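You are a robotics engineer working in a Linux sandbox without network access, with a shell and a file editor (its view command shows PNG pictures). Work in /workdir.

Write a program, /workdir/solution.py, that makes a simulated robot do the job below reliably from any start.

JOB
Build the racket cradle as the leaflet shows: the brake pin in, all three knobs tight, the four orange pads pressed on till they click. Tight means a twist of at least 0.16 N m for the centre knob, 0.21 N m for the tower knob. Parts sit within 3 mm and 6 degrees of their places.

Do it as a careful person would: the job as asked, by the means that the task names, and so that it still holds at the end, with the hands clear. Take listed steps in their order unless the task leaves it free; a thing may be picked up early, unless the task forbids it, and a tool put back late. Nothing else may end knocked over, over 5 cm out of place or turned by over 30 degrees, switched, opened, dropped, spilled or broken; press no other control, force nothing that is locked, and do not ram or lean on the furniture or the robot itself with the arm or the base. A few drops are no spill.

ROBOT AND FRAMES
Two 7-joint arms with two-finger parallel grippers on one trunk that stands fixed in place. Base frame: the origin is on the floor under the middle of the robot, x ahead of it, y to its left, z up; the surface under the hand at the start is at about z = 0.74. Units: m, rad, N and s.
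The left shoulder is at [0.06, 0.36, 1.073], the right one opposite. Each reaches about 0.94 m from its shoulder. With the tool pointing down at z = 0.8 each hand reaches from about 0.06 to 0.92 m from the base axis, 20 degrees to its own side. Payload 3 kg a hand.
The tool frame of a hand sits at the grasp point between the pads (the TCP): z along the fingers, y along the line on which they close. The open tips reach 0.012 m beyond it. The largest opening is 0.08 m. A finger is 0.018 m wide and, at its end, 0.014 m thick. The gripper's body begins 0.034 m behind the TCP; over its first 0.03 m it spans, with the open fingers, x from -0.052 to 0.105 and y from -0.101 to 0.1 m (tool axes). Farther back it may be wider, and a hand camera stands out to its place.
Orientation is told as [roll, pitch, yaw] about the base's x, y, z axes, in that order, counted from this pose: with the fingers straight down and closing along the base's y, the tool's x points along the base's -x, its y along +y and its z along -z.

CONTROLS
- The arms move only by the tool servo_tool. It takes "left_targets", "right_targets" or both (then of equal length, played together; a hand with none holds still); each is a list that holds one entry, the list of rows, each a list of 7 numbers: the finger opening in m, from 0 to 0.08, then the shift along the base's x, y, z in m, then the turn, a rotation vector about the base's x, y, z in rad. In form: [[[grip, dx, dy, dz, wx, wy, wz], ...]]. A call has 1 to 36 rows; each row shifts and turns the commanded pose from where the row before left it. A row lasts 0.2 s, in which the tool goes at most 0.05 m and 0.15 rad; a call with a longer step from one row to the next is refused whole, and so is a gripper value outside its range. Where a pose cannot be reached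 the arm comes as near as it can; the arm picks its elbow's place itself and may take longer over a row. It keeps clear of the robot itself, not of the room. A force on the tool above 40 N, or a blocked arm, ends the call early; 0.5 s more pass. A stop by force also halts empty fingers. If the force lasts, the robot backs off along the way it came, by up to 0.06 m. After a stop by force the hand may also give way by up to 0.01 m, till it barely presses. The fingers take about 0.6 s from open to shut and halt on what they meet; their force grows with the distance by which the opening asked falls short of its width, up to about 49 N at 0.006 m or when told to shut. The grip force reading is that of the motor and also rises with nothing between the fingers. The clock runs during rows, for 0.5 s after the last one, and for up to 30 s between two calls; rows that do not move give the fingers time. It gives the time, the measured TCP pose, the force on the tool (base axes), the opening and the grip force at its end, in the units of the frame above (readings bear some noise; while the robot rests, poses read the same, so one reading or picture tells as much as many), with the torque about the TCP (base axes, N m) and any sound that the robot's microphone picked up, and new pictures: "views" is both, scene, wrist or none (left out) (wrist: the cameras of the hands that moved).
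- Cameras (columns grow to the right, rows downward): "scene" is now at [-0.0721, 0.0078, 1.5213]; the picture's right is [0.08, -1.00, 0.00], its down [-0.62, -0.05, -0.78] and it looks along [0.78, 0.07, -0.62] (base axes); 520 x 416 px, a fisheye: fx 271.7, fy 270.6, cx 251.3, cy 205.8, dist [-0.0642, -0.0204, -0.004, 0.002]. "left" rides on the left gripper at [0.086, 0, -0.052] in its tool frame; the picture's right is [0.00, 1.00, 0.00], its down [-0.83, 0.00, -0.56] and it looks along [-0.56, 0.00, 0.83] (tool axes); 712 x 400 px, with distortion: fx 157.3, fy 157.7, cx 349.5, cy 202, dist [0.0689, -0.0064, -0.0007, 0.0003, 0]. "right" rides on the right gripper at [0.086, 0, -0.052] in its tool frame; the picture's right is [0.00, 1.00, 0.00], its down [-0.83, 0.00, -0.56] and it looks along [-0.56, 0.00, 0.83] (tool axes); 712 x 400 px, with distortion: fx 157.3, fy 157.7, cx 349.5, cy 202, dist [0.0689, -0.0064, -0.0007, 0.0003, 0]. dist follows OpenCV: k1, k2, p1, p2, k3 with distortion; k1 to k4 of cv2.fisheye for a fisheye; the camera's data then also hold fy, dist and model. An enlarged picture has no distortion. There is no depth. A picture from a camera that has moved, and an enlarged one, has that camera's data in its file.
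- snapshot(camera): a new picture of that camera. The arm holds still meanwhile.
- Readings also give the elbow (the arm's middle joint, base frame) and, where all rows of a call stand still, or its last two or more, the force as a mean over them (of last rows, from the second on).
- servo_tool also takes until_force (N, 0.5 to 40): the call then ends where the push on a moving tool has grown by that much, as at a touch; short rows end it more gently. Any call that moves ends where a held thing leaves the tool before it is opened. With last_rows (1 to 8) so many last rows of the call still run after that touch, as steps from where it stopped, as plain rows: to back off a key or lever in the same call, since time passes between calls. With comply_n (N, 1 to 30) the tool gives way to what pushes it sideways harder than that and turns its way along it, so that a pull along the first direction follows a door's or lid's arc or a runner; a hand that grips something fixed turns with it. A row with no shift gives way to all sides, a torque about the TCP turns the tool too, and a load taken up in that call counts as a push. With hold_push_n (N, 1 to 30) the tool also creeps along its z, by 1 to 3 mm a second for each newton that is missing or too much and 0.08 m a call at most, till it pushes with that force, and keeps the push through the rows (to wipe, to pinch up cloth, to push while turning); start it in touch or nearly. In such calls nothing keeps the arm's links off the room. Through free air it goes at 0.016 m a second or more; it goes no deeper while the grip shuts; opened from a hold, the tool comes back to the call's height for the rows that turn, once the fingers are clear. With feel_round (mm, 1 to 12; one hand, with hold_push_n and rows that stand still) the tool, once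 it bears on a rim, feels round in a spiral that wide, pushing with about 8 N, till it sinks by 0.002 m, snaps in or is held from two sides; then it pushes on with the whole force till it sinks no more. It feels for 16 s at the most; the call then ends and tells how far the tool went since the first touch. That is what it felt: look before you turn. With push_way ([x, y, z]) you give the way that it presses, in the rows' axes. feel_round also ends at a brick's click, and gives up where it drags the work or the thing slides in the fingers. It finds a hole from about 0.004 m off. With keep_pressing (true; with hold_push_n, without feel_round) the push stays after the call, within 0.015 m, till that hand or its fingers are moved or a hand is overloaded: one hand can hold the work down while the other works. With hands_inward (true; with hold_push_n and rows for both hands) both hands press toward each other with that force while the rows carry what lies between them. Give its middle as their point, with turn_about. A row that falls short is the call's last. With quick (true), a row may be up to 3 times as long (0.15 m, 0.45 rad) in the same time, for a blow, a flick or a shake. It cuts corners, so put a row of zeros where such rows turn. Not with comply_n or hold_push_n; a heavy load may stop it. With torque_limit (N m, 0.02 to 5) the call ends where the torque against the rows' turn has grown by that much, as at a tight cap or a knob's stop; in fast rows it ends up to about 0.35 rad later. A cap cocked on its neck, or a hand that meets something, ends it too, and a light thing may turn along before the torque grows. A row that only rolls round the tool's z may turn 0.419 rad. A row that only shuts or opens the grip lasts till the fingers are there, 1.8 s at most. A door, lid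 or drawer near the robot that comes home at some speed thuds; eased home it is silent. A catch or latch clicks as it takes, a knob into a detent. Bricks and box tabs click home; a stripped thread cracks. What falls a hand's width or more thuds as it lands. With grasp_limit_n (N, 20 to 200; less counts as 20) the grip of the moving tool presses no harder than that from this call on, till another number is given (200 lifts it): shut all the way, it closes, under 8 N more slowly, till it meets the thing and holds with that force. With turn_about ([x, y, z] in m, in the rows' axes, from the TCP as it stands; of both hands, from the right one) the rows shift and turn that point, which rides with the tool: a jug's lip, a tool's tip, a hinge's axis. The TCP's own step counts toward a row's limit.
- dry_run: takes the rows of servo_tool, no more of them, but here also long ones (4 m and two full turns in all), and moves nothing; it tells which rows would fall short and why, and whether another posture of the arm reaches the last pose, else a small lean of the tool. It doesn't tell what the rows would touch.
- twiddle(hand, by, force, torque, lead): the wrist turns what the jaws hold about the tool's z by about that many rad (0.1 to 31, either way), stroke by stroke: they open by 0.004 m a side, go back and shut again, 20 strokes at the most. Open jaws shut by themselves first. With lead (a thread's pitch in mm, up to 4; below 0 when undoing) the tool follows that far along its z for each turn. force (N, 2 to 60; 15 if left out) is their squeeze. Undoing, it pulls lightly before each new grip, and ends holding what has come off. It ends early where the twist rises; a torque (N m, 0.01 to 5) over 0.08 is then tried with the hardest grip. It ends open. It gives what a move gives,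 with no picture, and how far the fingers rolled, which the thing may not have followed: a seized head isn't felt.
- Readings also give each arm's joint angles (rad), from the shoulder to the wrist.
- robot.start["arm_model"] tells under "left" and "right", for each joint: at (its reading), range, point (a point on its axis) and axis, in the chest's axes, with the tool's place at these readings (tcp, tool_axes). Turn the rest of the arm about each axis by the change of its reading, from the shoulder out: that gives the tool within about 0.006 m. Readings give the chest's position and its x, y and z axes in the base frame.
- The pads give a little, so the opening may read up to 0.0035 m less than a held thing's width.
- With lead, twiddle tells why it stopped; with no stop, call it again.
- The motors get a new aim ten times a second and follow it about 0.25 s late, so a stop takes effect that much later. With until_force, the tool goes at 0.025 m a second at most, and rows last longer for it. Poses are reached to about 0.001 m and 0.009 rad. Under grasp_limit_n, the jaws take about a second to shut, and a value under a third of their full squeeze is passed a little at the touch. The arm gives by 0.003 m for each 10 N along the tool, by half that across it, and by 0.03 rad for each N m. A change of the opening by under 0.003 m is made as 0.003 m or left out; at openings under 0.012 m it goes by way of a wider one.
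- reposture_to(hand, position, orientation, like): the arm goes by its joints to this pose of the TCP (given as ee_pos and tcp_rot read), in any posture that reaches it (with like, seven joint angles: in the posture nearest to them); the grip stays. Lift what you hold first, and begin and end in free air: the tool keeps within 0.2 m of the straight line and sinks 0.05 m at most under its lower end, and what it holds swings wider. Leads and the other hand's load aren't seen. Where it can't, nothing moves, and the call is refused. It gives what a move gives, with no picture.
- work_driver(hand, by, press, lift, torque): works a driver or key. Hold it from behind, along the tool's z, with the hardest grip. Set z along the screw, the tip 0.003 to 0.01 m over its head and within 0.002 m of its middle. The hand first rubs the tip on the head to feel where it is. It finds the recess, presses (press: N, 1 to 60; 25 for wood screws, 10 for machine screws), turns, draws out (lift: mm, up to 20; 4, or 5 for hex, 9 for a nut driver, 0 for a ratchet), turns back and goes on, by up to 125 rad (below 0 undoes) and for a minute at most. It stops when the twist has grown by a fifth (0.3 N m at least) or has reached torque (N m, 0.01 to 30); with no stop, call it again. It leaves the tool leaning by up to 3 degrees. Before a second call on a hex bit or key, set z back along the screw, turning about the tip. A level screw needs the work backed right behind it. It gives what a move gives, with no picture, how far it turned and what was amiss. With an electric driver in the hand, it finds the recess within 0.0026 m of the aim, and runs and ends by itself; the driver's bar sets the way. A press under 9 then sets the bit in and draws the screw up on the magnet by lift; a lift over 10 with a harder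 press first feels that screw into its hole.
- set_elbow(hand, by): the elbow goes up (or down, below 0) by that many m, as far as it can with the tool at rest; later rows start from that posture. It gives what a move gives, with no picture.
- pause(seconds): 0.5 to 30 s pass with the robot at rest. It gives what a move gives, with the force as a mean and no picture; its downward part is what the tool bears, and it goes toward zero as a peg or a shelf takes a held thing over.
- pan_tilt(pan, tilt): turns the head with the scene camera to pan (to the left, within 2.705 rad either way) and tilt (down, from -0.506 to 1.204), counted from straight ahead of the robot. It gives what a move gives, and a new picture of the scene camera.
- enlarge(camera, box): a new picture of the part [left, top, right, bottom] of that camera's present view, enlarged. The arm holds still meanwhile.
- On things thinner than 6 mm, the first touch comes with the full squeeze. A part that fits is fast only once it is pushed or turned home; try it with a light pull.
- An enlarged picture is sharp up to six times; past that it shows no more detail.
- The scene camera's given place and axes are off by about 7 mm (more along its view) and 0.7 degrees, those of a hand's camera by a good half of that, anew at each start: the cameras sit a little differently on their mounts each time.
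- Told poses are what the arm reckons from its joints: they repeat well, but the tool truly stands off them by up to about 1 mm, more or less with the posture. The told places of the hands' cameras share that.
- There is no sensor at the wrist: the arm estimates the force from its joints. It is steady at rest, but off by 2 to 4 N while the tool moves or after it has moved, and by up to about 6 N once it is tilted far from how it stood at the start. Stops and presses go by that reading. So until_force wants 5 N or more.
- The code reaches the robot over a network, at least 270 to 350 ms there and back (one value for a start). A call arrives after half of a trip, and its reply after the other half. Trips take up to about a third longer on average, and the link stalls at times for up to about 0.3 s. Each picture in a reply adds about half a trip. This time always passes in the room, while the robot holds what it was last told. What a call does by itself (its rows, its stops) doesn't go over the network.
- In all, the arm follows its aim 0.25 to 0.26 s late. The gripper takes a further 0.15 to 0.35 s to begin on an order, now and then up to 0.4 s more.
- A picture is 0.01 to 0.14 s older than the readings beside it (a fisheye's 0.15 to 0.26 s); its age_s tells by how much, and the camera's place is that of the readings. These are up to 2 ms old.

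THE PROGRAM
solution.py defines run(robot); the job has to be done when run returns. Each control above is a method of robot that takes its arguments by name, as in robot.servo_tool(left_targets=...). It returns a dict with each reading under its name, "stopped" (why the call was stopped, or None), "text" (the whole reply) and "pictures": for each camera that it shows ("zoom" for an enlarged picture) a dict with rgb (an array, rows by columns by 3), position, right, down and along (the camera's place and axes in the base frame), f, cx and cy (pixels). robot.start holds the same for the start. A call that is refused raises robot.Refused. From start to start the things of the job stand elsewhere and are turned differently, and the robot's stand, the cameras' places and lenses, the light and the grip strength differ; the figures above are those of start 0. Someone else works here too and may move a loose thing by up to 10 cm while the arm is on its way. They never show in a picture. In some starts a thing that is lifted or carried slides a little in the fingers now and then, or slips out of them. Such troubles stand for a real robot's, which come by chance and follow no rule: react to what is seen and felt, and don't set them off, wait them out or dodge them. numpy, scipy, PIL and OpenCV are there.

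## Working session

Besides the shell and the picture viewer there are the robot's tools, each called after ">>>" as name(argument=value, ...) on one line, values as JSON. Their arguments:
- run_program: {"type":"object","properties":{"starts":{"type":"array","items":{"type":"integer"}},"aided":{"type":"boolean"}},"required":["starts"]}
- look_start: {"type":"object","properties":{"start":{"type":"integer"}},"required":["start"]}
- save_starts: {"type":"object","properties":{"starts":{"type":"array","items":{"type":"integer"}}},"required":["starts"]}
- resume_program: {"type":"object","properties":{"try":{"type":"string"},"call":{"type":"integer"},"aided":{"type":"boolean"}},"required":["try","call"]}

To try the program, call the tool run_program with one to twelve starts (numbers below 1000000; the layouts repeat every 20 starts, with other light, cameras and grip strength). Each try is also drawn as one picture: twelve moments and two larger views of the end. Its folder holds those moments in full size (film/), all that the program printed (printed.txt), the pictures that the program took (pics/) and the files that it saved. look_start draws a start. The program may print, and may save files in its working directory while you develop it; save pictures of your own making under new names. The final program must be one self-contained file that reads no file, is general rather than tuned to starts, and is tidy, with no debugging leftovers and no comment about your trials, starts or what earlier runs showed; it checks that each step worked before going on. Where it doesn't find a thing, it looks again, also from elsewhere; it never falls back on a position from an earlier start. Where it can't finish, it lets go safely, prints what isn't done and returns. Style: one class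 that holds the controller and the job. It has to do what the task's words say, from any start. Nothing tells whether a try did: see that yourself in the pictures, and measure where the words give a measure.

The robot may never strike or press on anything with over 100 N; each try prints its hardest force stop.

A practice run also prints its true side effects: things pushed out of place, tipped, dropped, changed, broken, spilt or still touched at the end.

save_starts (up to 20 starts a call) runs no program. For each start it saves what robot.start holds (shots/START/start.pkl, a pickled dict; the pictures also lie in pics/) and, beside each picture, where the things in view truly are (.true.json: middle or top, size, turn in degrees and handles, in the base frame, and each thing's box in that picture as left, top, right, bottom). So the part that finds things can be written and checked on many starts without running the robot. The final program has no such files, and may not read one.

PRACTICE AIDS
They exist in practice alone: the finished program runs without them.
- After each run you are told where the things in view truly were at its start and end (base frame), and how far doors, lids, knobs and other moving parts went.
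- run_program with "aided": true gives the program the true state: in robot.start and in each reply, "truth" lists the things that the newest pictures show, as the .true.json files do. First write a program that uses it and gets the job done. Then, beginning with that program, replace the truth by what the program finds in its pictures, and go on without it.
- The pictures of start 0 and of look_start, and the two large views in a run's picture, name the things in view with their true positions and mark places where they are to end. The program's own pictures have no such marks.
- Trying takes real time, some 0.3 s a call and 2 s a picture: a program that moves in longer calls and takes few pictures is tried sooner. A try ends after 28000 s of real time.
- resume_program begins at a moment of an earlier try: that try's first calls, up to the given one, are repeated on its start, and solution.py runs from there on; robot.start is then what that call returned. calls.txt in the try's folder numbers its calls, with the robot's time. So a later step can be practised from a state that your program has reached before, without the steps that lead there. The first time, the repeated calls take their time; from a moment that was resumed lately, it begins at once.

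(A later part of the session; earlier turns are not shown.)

>>> run_program(starts=[168,169,172,175,176,178,179,186,187,190,191,193])

```text
start 168: the program ran to its end; ended at 2138 s after 867 calls; force stops 0; side effects: none; picture: runs/049_start168/film.png
truly, at the start (base frame, m): cradle base middle [0.462, 0.007, 0.78], turned 15.0 degrees; thrust ring middle [0.588, -0.252, 0.752], turned 0.0 degrees; turntable bar middle [0.634, 0.057, 0.79], turned -86.0 degrees; brake pin middle [0.465, -0.354, 0.757], turned 164.0 degrees; tower block middle [0.516, -0.232, 0.773], turned 126.0 degrees; shoulder arm middle [0.582, 0.452, 0.776], turned -2.0 degrees; head support middle [0.389, 0.525, 0.775], turned -99.0 degrees; tower block middle [0.53, -0.309, 0.773], turned -90.0 degrees; shoulder arm middle [0.467, 0.457, 0.776], turned -2.0 degrees; head support middle [0.368, 0.409, 0.775], turned -92.0 degrees; centre knob middle [0.602, -0.19, 0.757], turned 90.0 degrees; tower knob middle [0.435, -0.197, 0.757], turned 172.0 degrees; shoulder pad middle [0.503, -0.153, 0.761], turned 37.0 degrees; shoulder pad middle [0.485, -0.305, 0.761], turned -121.0 degrees; tower knob middle [0.582, -0.356, 0.757], turned -120.0 degrees; shoulder pad middle [0.383, -0.281, 0.761], turned 90.0 degrees
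truly, at the end (base frame, m): cradle base middle [0.461, 0.007, 0.78], turned 15.0 degrees; thrust ring middle [0.461, 0.006, 0.784], turned 1.0 degrees; turntable bar middle [0.462, 0.006, 0.839], turned -165.0 degrees; brake pin middle [0.514, 0.021, 0.792], turned 31.0 degrees; tower block middle [0.606, 0.043, 0.826], turned -164.0 degrees; shoulder arm middle [0.336, -0.027, 0.879], turned -166.0 degrees; head support middle [0.597, 0.042, 0.888], turned 11.0 degrees; tower block middle [0.317, -0.032, 0.826], turned -166.0 degrees; shoulder arm middle [0.587, 0.039, 0.879], turned 15.0 degrees; head support middle [0.327, -0.029, 0.888], turned -168.0 degrees; centre knob middle [0.461, 0.007, 0.81], turned -28.0 degrees; tower knob middle [0.617, 0.047, 0.882], turned 156.0 degrees; shoulder pad middle [0.576, -0.055, 0.905], turned 46.0 degrees; shoulder pad middle [0.53, 0.115, 0.905], turned -83.0 degrees; tower knob middle [0.307, -0.034, 0.882], turned -117.0 degrees; shoulder pad middle [0.392, -0.103, 0.905], turned 85.0 degrees
The cradle is built.

start 169: the program ran to its end; ended at 2451 s after 1035 calls; force stops 0; side effects: none; picture: runs/049_start169/film.png
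truly, at the start (base frame, m): cradle base middle [0.518, 0.03, 0.78], turned -90.0 degrees; thrust ring middle [0.702, -0.205, 0.752], turned 90.0 degrees; turntable bar middle [0.728, 0.119, 0.79], turned -80.0 degrees; brake pin middle [0.702, -0.27, 0.776], turned 90.0 degrees; tower block middle [0.638, -0.157, 0.773], turned 60.0 degrees; shoulder arm middle [0.711, 0.449, 0.776], turned 2.0 degrees; head support middle [0.488, 0.554, 0.775], turned -53.0 degrees; tower block middle [0.614, -0.302, 0.773], turned 106.0 degrees; shoulder arm middle [0.596, 0.445, 0.776], turned 2.0 degrees; head support middle [0.5, 0.426, 0.775], turned -48.0 degrees; centre knob middle [0.702, -0.14, 0.757], turned 90.0 degrees; tower knob middle [0.576, -0.156, 0.757], turned -35.0 degrees; shoulder pad middle [0.483, -0.127, 0.761], turned 90.0 degrees; shoulder pad middle [0.483, -0.179, 0.761], turned 90.0 degrees; tower knob middle [0.616, -0.233, 0.757], turned 102.0 degrees; shoulder pad middle [0.534, -0.215, 0.761], turned -89.0 degrees
truly, at the end (base frame, m): cradle base middle [0.518, 0.03, 0.78], turned -91.0 degrees; thrust ring middle [0.518, 0.03, 0.784], turned -173.0 degrees; turntable bar middle [0.519, 0.031, 0.839], turned -91.0 degrees; brake pin middle [0.518, -0.025, 0.792], turned 98.0 degrees; tower block middle [0.52, 0.18, 0.826], turned 90.0 degrees; shoulder arm middle [0.517, -0.099, 0.879], turned -91.0 degrees; head support middle [0.517, -0.109, 0.888], turned -92.0 degrees; tower block middle [0.519, -0.118, 0.826], turned 87.0 degrees; shoulder arm middle [0.52, 0.16, 0.879], turned 89.0 degrees; head support middle [0.52, 0.17, 0.888], turned 91.0 degrees; centre knob middle [0.518, 0.03, 0.81], turned 58.0 degrees; tower knob middle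 [0.517, -0.129, 0.882], turned -123.0 degrees; shoulder pad middle [0.431, 0.127, 0.906], turned 115.0 degrees; shoulder pad middle [0.606, -0.066, 0.906], turned 57.0 degrees; tower knob middle [0.52, 0.191, 0.882], turned 114.0 degrees; shoulder pad middle [0.43, -0.063, 0.906], turned -114.0 degrees
Setback: the pad has moved.
The cradle is built.

start 172: the program ran to its end; ended at 2199 s after 886 calls; force stops 0; side effects: none; picture: runs/049_start172/film.png
truly, at the start (base frame, m): cradle base middle [0.623, 0.07, 0.78], turned 26.0 degrees; thrust ring middle [0.752, -0.205, 0.752], turned 90.0 degrees; turntable bar middle [0.811, 0.107, 0.79], turned -80.0 degrees; brake pin middle [0.706, -0.203, 0.757], turned -168.0 degrees; tower block middle [0.68, -0.149, 0.773], turned -90.0 degrees; shoulder arm middle [0.732, 0.49, 0.776], turned -4.0 degrees; head support middle [0.514, 0.567, 0.775], turned 67.0 degrees; tower block middle [0.66, -0.291, 0.773], turned -119.0 degrees; shoulder arm middle [0.617, 0.499, 0.776], turned -4.0 degrees; head support middle [0.517, 0.417, 0.775], turned -109.0 degrees; centre knob middle [0.741, -0.137, 0.757], turned 76.0 degrees; tower knob middle [0.595, -0.14, 0.757], turned -151.0 degrees; shoulder pad middle [0.685, -0.086, 0.753], turned 145.0 degrees; shoulder pad middle [0.591, -0.3, 0.761], turned 104.0 degrees; tower knob middle [0.592, -0.247, 0.757], turned -167.0 degrees; shoulder pad middle [0.533, -0.231, 0.761], turned 90.0 degrees
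truly, at the end (base frame, m): cradle base middle [0.622, 0.071, 0.78], turned 26.0 degrees; thrust ring middle [0.621, 0.071, 0.784], turned 103.0 degrees; turntable bar middle [0.623, 0.07, 0.839], turned -155.0 degrees; brake pin middle [0.671, 0.095, 0.792], turned -152.0 degrees; tower block middle [0.489, 0.006, 0.826], turned -159.0 degrees; shoulder arm middle [0.505, 0.015, 0.879], turned -155.0 degrees; head support middle [0.749, 0.131, 0.888], turned 22.0 degrees; tower block middle [0.756, 0.134, 0.826], turned -155.0 degrees; shoulder arm middle [0.739, 0.127, 0.879], turned 25.0 degrees; head support middle [0.496, 0.011, 0.888], turned -155.0 degrees; centre knob middle [0.622, 0.071, 0.81], turned -45.0 degrees; tower knob middle [0.767, 0.139, 0.882], turned -149.0 degrees; shoulder pad middle [0.574, -0.05, 0.905], turned 153.0 degrees; shoulder pad middle [0.744, 0.032, 0.905], turned 129.0 degrees; tower knob middle [0.478, 0.002, 0.882], turned -177.0 degrees; shoulder pad middle [0.671, 0.192, 0.905], turned 127.0 degrees
The cradle is built.

start 175: the program ran to its end; ended at 2990 s after 1378 calls; force stops 5, the hardest at 40 N; side effects: rc nut0 on the floor; picture: runs/049_start175/film.png
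truly, at the start (base frame, m): cradle base middle [0.525, 0.22, 0.78], turned -98.0 degrees; thrust ring middle [0.702, -0.155, 0.752], turned 90.0 degrees; turntable bar middle [0.722, 0.175, 0.79], turned -108.0 degrees; brake pin middle [0.498, -0.189, 0.757], turned -50.0 degrees; tower block middle [0.63, -0.099, 0.773], turned -90.0 degrees; shoulder arm middle [0.686, 0.545, 0.776], turned 0.0 degrees; head support middle [0.457, 0.573, 0.775], turned 98.0 degrees; tower block middle [0.613, -0.166, 0.773], turned -77.0 degrees; shoulder arm middle [0.571, 0.545, 0.776], turned 0.0 degrees; head support middle [0.462, 0.485, 0.775], turned -87.0 degrees; centre knob middle [0.702, -0.09, 0.757], turned 90.0 degrees; tower knob middle [0.464, -0.136, 0.757], turned -59.0 degrees; shoulder pad middle [0.555, -0.051, 0.761], turned 143.0 degrees; shoulder pad middle [0.643, -0.258, 0.761], turned 37.0 degrees; tower knob middle [0.543, -0.194, 0.757], turned -95.0 degrees; shoulder pad middle [0.594, -0.282, 0.752], turned 177.0 degrees
truly, at the end (base frame, m): cradle base middle [0.525, 0.22, 0.78], turned -98.0 degrees; thrust ring middle [0.526, 0.22, 0.784], turned 121.0 degrees; turntable bar middle [0.526, 0.22, 0.839], turned -99.0 degrees; brake pin middle [0.518, 0.166, 0.792], turned 90.0 degrees; tower block middle [0.547, 0.367, 0.826], turned -99.0 degrees; shoulder arm middle [0.506, 0.095, 0.879], turned -99.0 degrees; head support middle [0.546, 0.358, 0.888], turned 79.0 degrees; tower block middle [0.503, 0.073, 0.826], turned -98.0 degrees; shoulder arm middle [0.545, 0.348, 0.879], turned 81.0 degrees; head support middle [0.505, 0.085, 0.889], turned -99.0 degrees; centre knob middle [0.525, 0.22, 0.81], turned 114.0 degrees; tower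 knob middle [-0.125, -0.379, 0.009], turned -112.0 degrees; shoulder pad middle [0.555, -0.051, 0.761], turned 143.0 degrees; shoulder pad middle [0.643, -0.258, 0.761], turned 37.0 degrees; tower knob middle [0.549, 0.378, 0.882], turned -106.0 degrees; shoulder pad middle [0.594, -0.282, 0.752], turned 177.0 degrees
Setback: the tower knob is not on its seat.
Setback: the left arm stopped: stopped in row 5 (left hand): the force on the tool passed its limit at 40 N (the readings are from after the stop); the commanded pose is now the measured one.
Setback: no way is found to take the tower knob.
Setback: no way is found to take the tower knob.
Setback: the left hand finds no place to look from.
Setback: the left hand finds no place to look from.
Setback: the left hand finds no place to look from.
Setback: the left hand finds no place to look from.
Broke off: there were too many setbacks.
Not done: tower knob, pad, pad, pad, pad.

start 176: the program ran to its end; ended at 2425 s after 998 calls; force stops 0; side effects: none; picture: runs/049_start176/film.png
truly, at the start (base frame, m): cradle base middle [0.646, 0.141, 0.78], turned -61.0 degrees; thrust ring middle [0.752, -0.155, 0.752], turned 90.0 degrees; turntable bar middle [0.818, 0.171, 0.79], turned -91.0 degrees; brake pin middle [0.731, -0.211, 0.757], turned -19.0 degrees; tower block middle [0.667, -0.147, 0.773], turned -157.0 degrees; shoulder arm middle [0.737, 0.541, 0.776], turned 2.0 degrees; head support middle [0.523, 0.588, 0.775], turned -88.0 degrees; tower block middle [0.68, -0.209, 0.773], turned -90.0 degrees; shoulder arm middle [0.622, 0.538, 0.776], turned 2.0 degrees; head support middle [0.526, 0.483, 0.775], turned -88.0 degrees; centre knob middle [0.752, -0.09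, 0.757], turned 90.0 degrees; tower knob middle [0.63, -0.084, 0.757], turned -130.0 degrees; shoulder pad middle [0.505, -0.036, 0.753], turned 61.0 degrees; shoulder pad middle [0.601, -0.137, 0.761], turned -179.0 degrees; tower knob middle [0.582, -0.219, 0.757], turned 16.0 degrees; shoulder pad middle [0.559, -0.163, 0.761], turned -64.0 degrees
truly, at the end (base frame, m): cradle base middle [0.646, 0.141, 0.78], turned -62.0 degrees; thrust ring middle [0.646, 0.14, 0.784], turned 119.0 degrees; turntable bar middle [0.647, 0.141, 0.839], turned -62.0 degrees; brake pin middle [0.673, 0.093, 0.793], turned 96.0 degrees; tower block middle [0.577, 0.272, 0.826], turned -62.0 degrees; shoulder arm middle [0.585, 0.255, 0.879], turned 118.0 degrees; head support middle [0.58, 0.264, 0.888], turned 114.0 degrees; tower block middle [0.717, 0.009, 0.826], turned -62.0 degrees; shoulder arm middle [0.708, 0.026, 0.879], turned -62.0 degrees; head support middle [0.713, 0.018, 0.888], turned -66.0 degrees; centre knob middle [0.646, 0.141, 0.81], turned -70.0 degrees; tower knob middle [0.571, 0.282, 0.882], turned 154.0 degrees; shoulder pad middle [0.768, 0.099, 0.905], turned 31.0 degrees; shoulder pad middle [0.68, 0.264, 0.905], turned -175.0 degrees; tower knob middle [0.722, -0.001, 0.882], turned -25.0 degrees; shoulder pad middle [0.524, 0.183, 0.905], turned -49.0 degrees
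The cradle is built.

start 178: the program ran to its end; ended at 2289 s after 929 calls; force stops 0; side effects: none; picture: runs/049_start178/film.png
truly, at the start (base frame, m): cradle base middle [0.568, 0.168, 0.78], turned 19.0 degrees; thrust ring middle [0.752, -0.205, 0.752], turned 90.0 degrees; turntable bar middle [0.772, 0.118, 0.79], turned 85.0 degrees; brake pin middle [0.55, -0.229, 0.757], turned 103.0 degrees; tower block middle [0.692, -0.204, 0.773], turned -98.0 degrees; shoulder arm middle [0.748, 0.461, 0.776], turned 0.0 degrees; head support middle [0.536, 0.512, 0.775], turned -90.0 degrees; tower block middle [0.67, -0.308, 0.773], turned -21.0 degrees; shoulder arm middle [0.633, 0.46, 0.776], turned 0.0 degrees; head support middle [0.547, 0.39, 0.775], turned 102.0 degrees; centre knob middle [0.752, -0.14, 0.757], turned 90.0 degrees; tower knob middle [0.605, -0.155, 0.757], turned 90.0 degrees; shoulder pad middle [0.598, -0.101, 0.761], turned 176.0 degrees; shoulder pad middle [0.532, -0.273, 0.761], turned -148.0 degrees; tower knob middle [0.606, -0.264, 0.757], turned -171.0 degrees; shoulder pad middle [0.629, -0.208, 0.761], turned 158.0 degrees
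truly, at the end (base frame, m): cradle base middle [0.568, 0.168, 0.78], turned 19.0 degrees; thrust ring middle [0.568, 0.169, 0.784], turned 112.0 degrees; turntable bar middle [0.567, 0.169, 0.839], turned 17.0 degrees; brake pin middle [0.62, 0.185, 0.793], turned 173.0 degrees; tower block middle [0.425, 0.125, 0.826], turned -164.0 degrees; shoulder arm middle [0.692, 0.206, 0.879], turned 17.0 degrees; head support middle [0.433, 0.129, 0.888], turned -163.0 degrees; tower block middle [0.711, 0.212, 0.826], turned -163.0 degrees; shoulder arm middle [0.443, 0.131, 0.879], turned -164.0 degrees; head support middle [0.701, 0.209, 0.888], turned 13.0 degrees; centre knob middle [0.568, 0.168, 0.81], turned 102.0 degrees; tower knob middle [0.721, 0.215, 0.882], turned 102.0 degrees; shoulder pad middle [0.684, 0.112, 0.906], turned -173.0 degrees; shoulder pad middle [0.632, 0.28, 0.906], turned -119.0 degrees; tower knob middle [0.414, 0.122, 0.882], turned -160.0 degrees; shoulder pad middle [0.452, 0.226, 0.905], turned -170.0 degrees
Setback: the pad slipped out of the fingers.
Setback: no way is found to take the pad.
Setback: no way is found to take the pad.
Setback: no way is found to take the pad.
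Setback: no way is found to take the pad.
Setback: no way is found to take the pad.
Setback: no way is found to take the pad.
Setback: no way is found to take the pad.
Setback: no way is found to take the pad.
Broke off: there were too many setbacks.
Not done: pad.

start 179: the program ran to its end; ended at 2230 s after 918 calls; force stops 0; side effects: none; picture: runs/049_start179/film.png
truly, at the start (base frame, m): cradle base middle [0.551, 0.199, 0.78], turned 95.0 degrees; thrust ring middle [0.652, -0.155, 0.752], turned 90.0 degrees; turntable bar middle [0.717, 0.163, 0.79], turned -82.0 degrees; brake pin middle [0.475, -0.235, 0.757], turned -73.0 degrees; tower block middle [0.581, -0.145, 0.773], turned -30.0 degrees; shoulder arm middle [0.634, 0.543, 0.776], turned 5.0 degrees; head support middle [0.489, 0.616, 0.775], turned 89.0 degrees; tower block middle [0.58, -0.209, 0.773], turned -90.0 degrees; shoulder arm middle [0.515, 0.461, 0.776], turned -170.0 degrees; head support middle [0.427, 0.474, 0.775], turned -85.0 degrees; centre knob middle [0.652, -0.09, 0.757], turned 90.0 degrees; tower knob middle [0.491, -0.134, 0.757], turned -85.0 degrees; shoulder pad middle [0.433, -0.077, 0.761], turned 90.0 degrees; shoulder pad middle [0.408, -0.128, 0.761], turned 60.0 degrees; tower knob middle [0.534, -0.225, 0.757], turned -173.0 degrees; shoulder pad middle [0.517, -0.083, 0.761], turned -22.0 degrees
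truly, at the end (base frame, m): cradle base middle [0.55, 0.199, 0.78], turned 95.0 degrees; thrust ring middle [0.551, 0.199, 0.784], turned 109.0 degrees; turntable bar middle [0.55, 0.199, 0.839], turned -86.0 degrees; brake pin middle [0.546, 0.254, 0.792], turned 118.0 degrees; tower block middle [0.539, 0.347, 0.826], turned -87.0 degrees; shoulder arm middle [0.54, 0.327, 0.879], turned 94.0 degrees; head support middle [0.539, 0.338, 0.888], turned 91.0 degrees; tower block middle [0.561, 0.051, 0.826], turned -86.0 degrees; shoulder arm middle [0.56, 0.07, 0.879], turned -86.0 degrees; head support middle [0.561, 0.059, 0.888], turned -89.0 degrees; centre knob middle [0.55, 0.199, 0.81], turned -39.0 degrees; tower knob middle [0.538, 0.358, 0.882], turned -109.0 degrees; shoulder pad middle [0.454, 0.286, 0.905], turned 118.0 degrees; shoulder pad middle [0.645, 0.11, 0.905], turned 88.0 degrees; tower knob middle [0.562, 0.039, 0.882], turned -170.0 degrees; shoulder pad middle [0.63, 0.299, 0.905], turned 4.0 degrees
The cradle is built.

start 186: the program ran to its end; ended at 2443 s after 1029 calls; force stops 0; side effects: none; picture: runs/049_start186/film.png
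truly, at the start (base frame, m): cradle base middle [0.481, 0.207, 0.78], turned -108.0 degrees; thrust ring middle [0.581, -0.29, 0.752], turned -56.0 degrees; turntable bar middle [0.69, 0.131, 0.79], turned 78.0 degrees; brake pin middle [0.422, -0.144, 0.757], turned -78.0 degrees; tower block middle [0.581, -0.144, 0.773], turned 73.0 degrees; shoulder arm middle [0.646, 0.478, 0.776], turned -2.0 degrees; head support middle [0.375, 0.582, 0.767], turned 67.0 degrees; tower block middle [0.576, -0.212, 0.773], turned -16.0 degrees; shoulder arm middle [0.531, 0.482, 0.776], turned -2.0 degrees; head support middle [0.437, 0.498, 0.775], turned 54.0 degrees; centre knob middle [0.641, -0.143, 0.757], turned 88.0 degrees; tower knob middle [0.509, -0.198, 0.757], turned 34.0 degrees; shoulder pad middle [0.515, -0.101, 0.761], turned -146.0 degrees; shoulder pad middle [0.448, -0.192, 0.761], turned 174.0 degrees; tower knob middle [0.491, -0.254, 0.757], turned 88.0 degrees; shoulder pad middle [0.408, -0.211, 0.761], turned 0.0 degrees
truly, at the end (base frame, m): cradle base middle [0.481, 0.207, 0.78], turned -108.0 degrees; thrust ring middle [0.481, 0.207, 0.784], turned -45.0 degrees; turntable bar middle [0.481, 0.207, 0.839], turned 72.0 degrees; brake pin middle [0.464, 0.154, 0.792], turned -83.0 degrees; tower block middle [0.526, 0.349, 0.826], turned 72.0 degrees; shoulder arm middle [0.441, 0.084, 0.879], turned -108.0 degrees; head support middle [0.438, 0.074, 0.888], turned -108.0 degrees; tower block middle [0.437, 0.066, 0.826], turned 70.0 degrees; shoulder arm middle [0.52, 0.331, 0.879], turned 69.0 degrees; head support middle [0.523, 0.341, 0.888], turned 69.0 degrees; centre knob middle [0.481, 0.207, 0.81], turned 117.0 degrees; tower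 knob middle [0.432, 0.055, 0.882], turned 7.0 degrees; shoulder pad middle [0.589, 0.267, 0.905], turned -111.0 degrees; shoulder pad middle [0.425, 0.33, 0.905], turned -170.0 degrees; tower knob middle [0.53, 0.36, 0.882], turned 63.0 degrees; shoulder pad middle [0.369, 0.145, 0.906], turned 22.0 degrees
Setback: the arm slipped out of the fingers.
Setback: the tower knob has slid too far in the fingers.
The cradle is built.

start 187: the program ran to its end; ended at 2276 s after 952 calls; force stops 0; side effects: none; picture: runs/049_start187/film.png
truly, at the start (base frame, m): cradle base middle [0.565, 0.022, 0.78], turned -68.0 degrees; thrust ring middle [0.752, -0.255, 0.752], turned 90.0 degrees; turntable bar middle [0.768, 0.093, 0.79], turned 70.0 degrees; brake pin middle [0.55, -0.198, 0.757], turned -2.0 degrees; tower block middle [0.669, -0.247, 0.773], turned 162.0 degrees; shoulder arm middle [0.722, 0.432, 0.776], turned -4.0 degrees; head support middle [0.514, 0.499, 0.775], turned -94.0 degrees; tower block middle [0.704, -0.348, 0.773], turned 174.0 degrees; shoulder arm middle [0.607, 0.44, 0.776], turned -4.0 degrees; head support middle [0.507, 0.395, 0.775], turned -94.0 degrees; centre knob middle [0.752, -0.19, 0.757], turned 90.0 degrees; tower knob middle [0.77, -0.349, 0.757], turned 99.0 degrees; shoulder pad middle [0.462, -0.12, 0.752], turned 37.0 degrees; shoulder pad middle [0.512, -0.197, 0.761], turned -9.0 degrees; tower knob middle [0.596, -0.266, 0.757], turned -17.0 degrees; shoulder pad middle [0.511, -0.307, 0.761], turned -62.0 degrees
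truly, at the end (base frame, m): cradle base middle [0.565, 0.022, 0.78], turned -68.0 degrees; thrust ring middle [0.565, 0.021, 0.784], turned 114.0 degrees; turntable bar middle [0.565, 0.022, 0.839], turned 112.0 degrees; brake pin middle [0.586, -0.029, 0.792], turned 120.0 degrees; tower block middle [0.621, -0.115, 0.826], turned 111.0 degrees; shoulder arm middle [0.613, -0.098, 0.879], turned -67.0 degrees; head support middle [0.511, 0.151, 0.888], turned 109.0 degrees; tower block middle [0.508, 0.159, 0.826], turned -68.0 degrees; shoulder arm middle [0.515, 0.142, 0.879], turned 112.0 degrees; head support middle [0.618, -0.107, 0.888], turned -70.0 degrees; centre knob middle [0.565, 0.022, 0.81], turned 104.0 degrees; tower knob middle [0.625, -0.126, 0.882], turned 130.0 degrees; shoulder pad middle [0.681, -0.032, 0.906], turned 75.0 degrees; shoulder pad middle [0.519, -0.099, 0.906], turned -9.0 degrees; tower knob middle [0.504, 0.17, 0.882], turned 19.0 degrees; shoulder pad middle [0.61, 0.142, 0.905], turned -28.0 degrees
The cradle is built.

start 190: the program ran to its end; ended at 2180 s after 915 calls; force stops 0; side effects: none; picture: runs/049_start190/film.png
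truly, at the start (base frame, m): cradle base middle [0.431, 0.084, 0.78], turned -117.0 degrees; thrust ring middle [0.592, -0.223, 0.752], turned -90.0 degrees; turntable bar middle [0.627, 0.117, 0.79], turned -78.0 degrees; brake pin middle [0.541, -0.282, 0.756], turned -16.0 degrees; tower block middle [0.475, -0.144, 0.773], turned -91.0 degrees; shoulder arm middle [0.586, 0.487, 0.776], turned 7.0 degrees; head support middle [0.369, 0.515, 0.775], turned -83.0 degrees; tower block middle [0.517, -0.211, 0.773], turned 4.0 degrees; shoulder arm middle [0.472, 0.473, 0.776], turned 7.0 degrees; head support middle [0.387, 0.365, 0.775], turned -9.0 degrees; centre knob middle [0.602, -0.14, 0.757], turned 90.0 degrees; tower knob middle [0.38, -0.17, 0.757], turned -113.0 degrees; shoulder pad middle [0.483, -0.086, 0.753], turned -24.0 degrees; shoulder pad middle [0.438, -0.211, 0.761], turned 91.0 degrees; tower knob middle [0.455, -0.255, 0.757], turned 90.0 degrees; shoulder pad middle [0.498, -0.299, 0.761], turned -87.0 degrees
truly, at the end (base frame, m): cradle base middle [0.431, 0.084, 0.78], turned -117.0 degrees; thrust ring middle [0.431, 0.084, 0.784], turned -12.0 degrees; turntable bar middle [0.431, 0.084, 0.839], turned -117.0 degrees; brake pin middle [0.406, 0.034, 0.792], turned -19.0 degrees; tower block middle [0.365, -0.049, 0.826], turned -117.0 degrees; shoulder arm middle [0.373, -0.031, 0.879], turned -117.0 degrees; head support middle [0.494, 0.208, 0.888], turned 67.0 degrees; tower block middle [0.498, 0.217, 0.826], turned 62.0 degrees; shoulder arm middle [0.49, 0.199, 0.879], turned 63.0 degrees; head support middle [0.369, -0.041, 0.888], turned -118.0 degrees; centre knob middle [0.431, 0.084, 0.81], turned 84.0 degrees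; tower knob middle [0.36, -0.059, 0.882], turned -164.0 degrees; shoulder pad middle [0.468, -0.04, 0.906], turned 18.0 degrees; shoulder pad middle [0.553, 0.129, 0.905], turned 118.0 degrees; tower knob middle [0.503, 0.227, 0.882], turned 79.0 degrees; shoulder pad middle [0.311, 0.04, 0.906], turned -57.0 degrees
Setback: the arm slipped out of the fingers.
The cradle is built.

start 191: the program ran to its end; ended at 2133 s after 853 calls; force stops 0; side effects: none; picture: runs/049_start191/film.png
truly, at the start (base frame, m): cradle base middle [0.597, 0.182, 0.78], turned -44.0 degrees; thrust ring middle [0.752, -0.205, 0.752], turned 90.0 degrees; turntable bar middle [0.81, 0.109, 0.79], turned -80.0 degrees; brake pin middle [0.69, -0.256, 0.757], turned -63.0 degrees; tower block middle [0.68, -0.149, 0.773], turned -90.0 degrees; shoulder arm middle [0.727, 0.478, 0.776], turned 8.0 degrees; head support middle [0.491, 0.611, 0.752], turned -171.0 degrees; tower block middle [0.547, -0.282, 0.773], turned -171.0 degrees; shoulder arm middle [0.613, 0.462, 0.776], turned 8.0 degrees; head support middle [0.524, 0.398, 0.775], turned -82.0 degrees; centre knob middle [0.732, -0.144, 0.757], turned -85.0 degrees; tower knob middle [0.623, -0.14, 0.757], turned -179.0 degrees; shoulder pad middle [0.473, -0.238, 0.753], turned 70.0 degrees; shoulder pad middle [0.58, -0.21, 0.761], turned -29.0 degrees; tower knob middle [0.631, -0.235, 0.757], turned 176.0 degrees; shoulder pad middle [0.609, -0.299, 0.761], turned -159.0 degrees
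truly, at the end (base frame, m): cradle base middle [0.596, 0.182, 0.78], turned -45.0 degrees; thrust ring middle [0.596, 0.183, 0.784], turned 122.0 degrees; turntable bar middle [0.597, 0.183, 0.839], turned -45.0 degrees; brake pin middle [0.636, 0.144, 0.793], turned 97.0 degrees; tower block middle [0.491, 0.288, 0.826], turned -45.0 degrees; shoulder arm middle [0.689, 0.091, 0.879], turned -45.0 degrees; head support middle [0.696, 0.084, 0.888], turned -49.0 degrees; tower block middle [0.702, 0.078, 0.826], turned 135.0 degrees; shoulder arm middle [0.505, 0.274, 0.879], turned 135.0 degrees; head support middle [0.498, 0.281, 0.888], turned 131.0 degrees; centre knob middle [0.596, 0.182, 0.81], turned 133.0 degrees; tower knob middle [0.484, 0.296, 0.882], turned -168.0 degrees; shoulder pad middle [0.726, 0.178, 0.905], turned 109.0 degrees; shoulder pad middle [0.467, 0.187, 0.905], turned -3.0 degrees; tower knob middle [0.71, 0.07, 0.882], turned 132.0 degrees; shoulder pad middle [0.602, 0.053, 0.905], turned -141.0 degrees
The cradle is built.

start 193: the program ran to its end; ended at 2573 s after 1021 calls; force stops 0; side effects: none; picture: runs/049_start193/film.png
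truly, at the start (base frame, m): cradle base middle [0.707, 0.061, 0.78], turned -108.0 degrees; thrust ring middle [0.852, -0.205, 0.752], turned 90.0 degrees; turntable bar middle [0.899, 0.112, 0.79], turned -93.0 degrees; brake pin middle [0.706, -0.202, 0.757], turned 25.0 degrees; tower block middle [0.778, -0.228, 0.773], turned -159.0 degrees; shoulder arm middle [0.873, 0.441, 0.776], turned -6.0 degrees; head support middle [0.667, 0.516, 0.775], turned -96.0 degrees; tower block middle [0.775, -0.288, 0.773], turned -168.0 degrees; shoulder arm middle [0.758, 0.453, 0.776], turned -6.0 degrees; head support middle [0.657, 0.411, 0.775], turned -96.0 degrees; centre knob middle [0.852, -0.14, 0.757], turned 90.0 degrees; tower knob middle [0.695, -0.13, 0.757], turned -137.0 degrees; shoulder pad middle [0.603, -0.191, 0.761], turned -5.0 degrees; shoulder pad middle [0.658, -0.195, 0.761], turned -121.0 degrees; tower knob middle [0.705, -0.255, 0.757], turned 90.0 degrees; shoulder pad middle [0.617, -0.257, 0.761], turned 10.0 degrees
truly, at the end (base frame, m): cradle base middle [0.703, 0.06, 0.78], turned -110.0 degrees; thrust ring middle [0.702, 0.06, 0.784], turned 159.0 degrees; turntable bar middle [0.703, 0.061, 0.839], turned -110.0 degrees; brake pin middle [0.684, 0.009, 0.792], turned 67.0 degrees; tower block middle [0.753, 0.201, 0.826], turned -111.0 degrees; shoulder arm middle [0.66, -0.062, 0.879], turned -109.0 degrees; head support middle [0.75, 0.192, 0.888], turned 68.0 degrees; tower block middle [0.654, -0.08, 0.826], turned -111.0 degrees; shoulder arm middle [0.747, 0.182, 0.879], turned 70.0 degrees; head support middle [0.657, -0.071, 0.888], turned -113.0 degrees; centre knob middle [0.703, 0.06, 0.81], turned -38.0 degrees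; tower knob middle [0.757, 0.211, 0.882], turned -139.0 degrees; shoulder pad middle [0.818, 0.119, 0.905], turned -28.0 degrees; shoulder pad middle [0.652, 0.179, 0.905], turned -110.0 degrees; tower knob middle [0.65, -0.09, 0.882], turned 56.0 degrees; shoulder pad middle [0.589, 0.001, 0.905], turned 29.0 degrees
The cradle is built.
```

```bash
cd /workdir; ls; cmp solution.py dev/final_v049.py && echo same; wc solution.py; ls runs | tail -15; nproc
```

```text
build.py
dev
pics
runs
shots
solution.py
src
src_v023
src_v025
src_v027
src_v029
src_v033
src_v034
src_v035
src_v036
src_v038
src_v041
src_v042
src_v046
src_v049
start0
same
  2400  15776 129583 solution.py
048_start171
048_start174
048_start177
049_start168
049_start169
049_start172
049_start175
049_start176
049_start178
049_start179
049_start186
049_start187
049_start190
049_start191
049_start193
2
```

```bash
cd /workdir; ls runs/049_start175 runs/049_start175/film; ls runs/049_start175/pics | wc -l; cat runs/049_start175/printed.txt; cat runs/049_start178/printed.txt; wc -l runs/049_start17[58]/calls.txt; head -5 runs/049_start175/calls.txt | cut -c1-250
```

```text
runs/049_start175:
calls.txt
film
film.png
pics
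printed.txt
solution.py

runs/049_start175/film:
00_0s.png
01_57s.png
02_150s.png
03_236s.png
04_466s.png
05_741s.png
06_1026s.png
07_1272s.png
08_1750s.png
09_2151s.png
10_2789s.png
11_2990s.png
684
Setback: the tower knob is not on its seat.
Setback: the left arm stopped: stopped in row 5 (left hand): the force on the tool passed its limit at 40 N (the readings are from after the stop); the commanded pose is now the measured one.
Setback: no way is found to take the tower knob.
Setback: no way is found to take the tower knob.
Setback: the left hand finds no place to look from.
Setback: the left hand finds no place to look from.
Setback: the left hand finds no place to look from.
Setback: the left hand finds no place to look from.
Broke off: there were too many setbacks.
Not done: tower knob, pad, pad, pad, pad.
Setback: the pad slipped out of the fingers.
Setback: no way is found to take the pad.
Setback: no way is found to take the pad.
Setback: no way is found to take the pad.
Setback: no way is found to take the pad.
Setback: no way is found to take the pad.
Setback: no way is found to take the pad.
Setback: no way is found to take the pad.
Setback: no way is found to take the pad.
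Broke off: there were too many setbacks.
Not done: pad.
 1378 runs/049_start175/calls.txt
  929 runs/049_start178/calls.txt
 2307 total
1 1.9 s servo_tool
2 3.2 s pause
3 3.5 s enlarge
4 6.5 s reposture_to
5 8.1 s servo_tool
```

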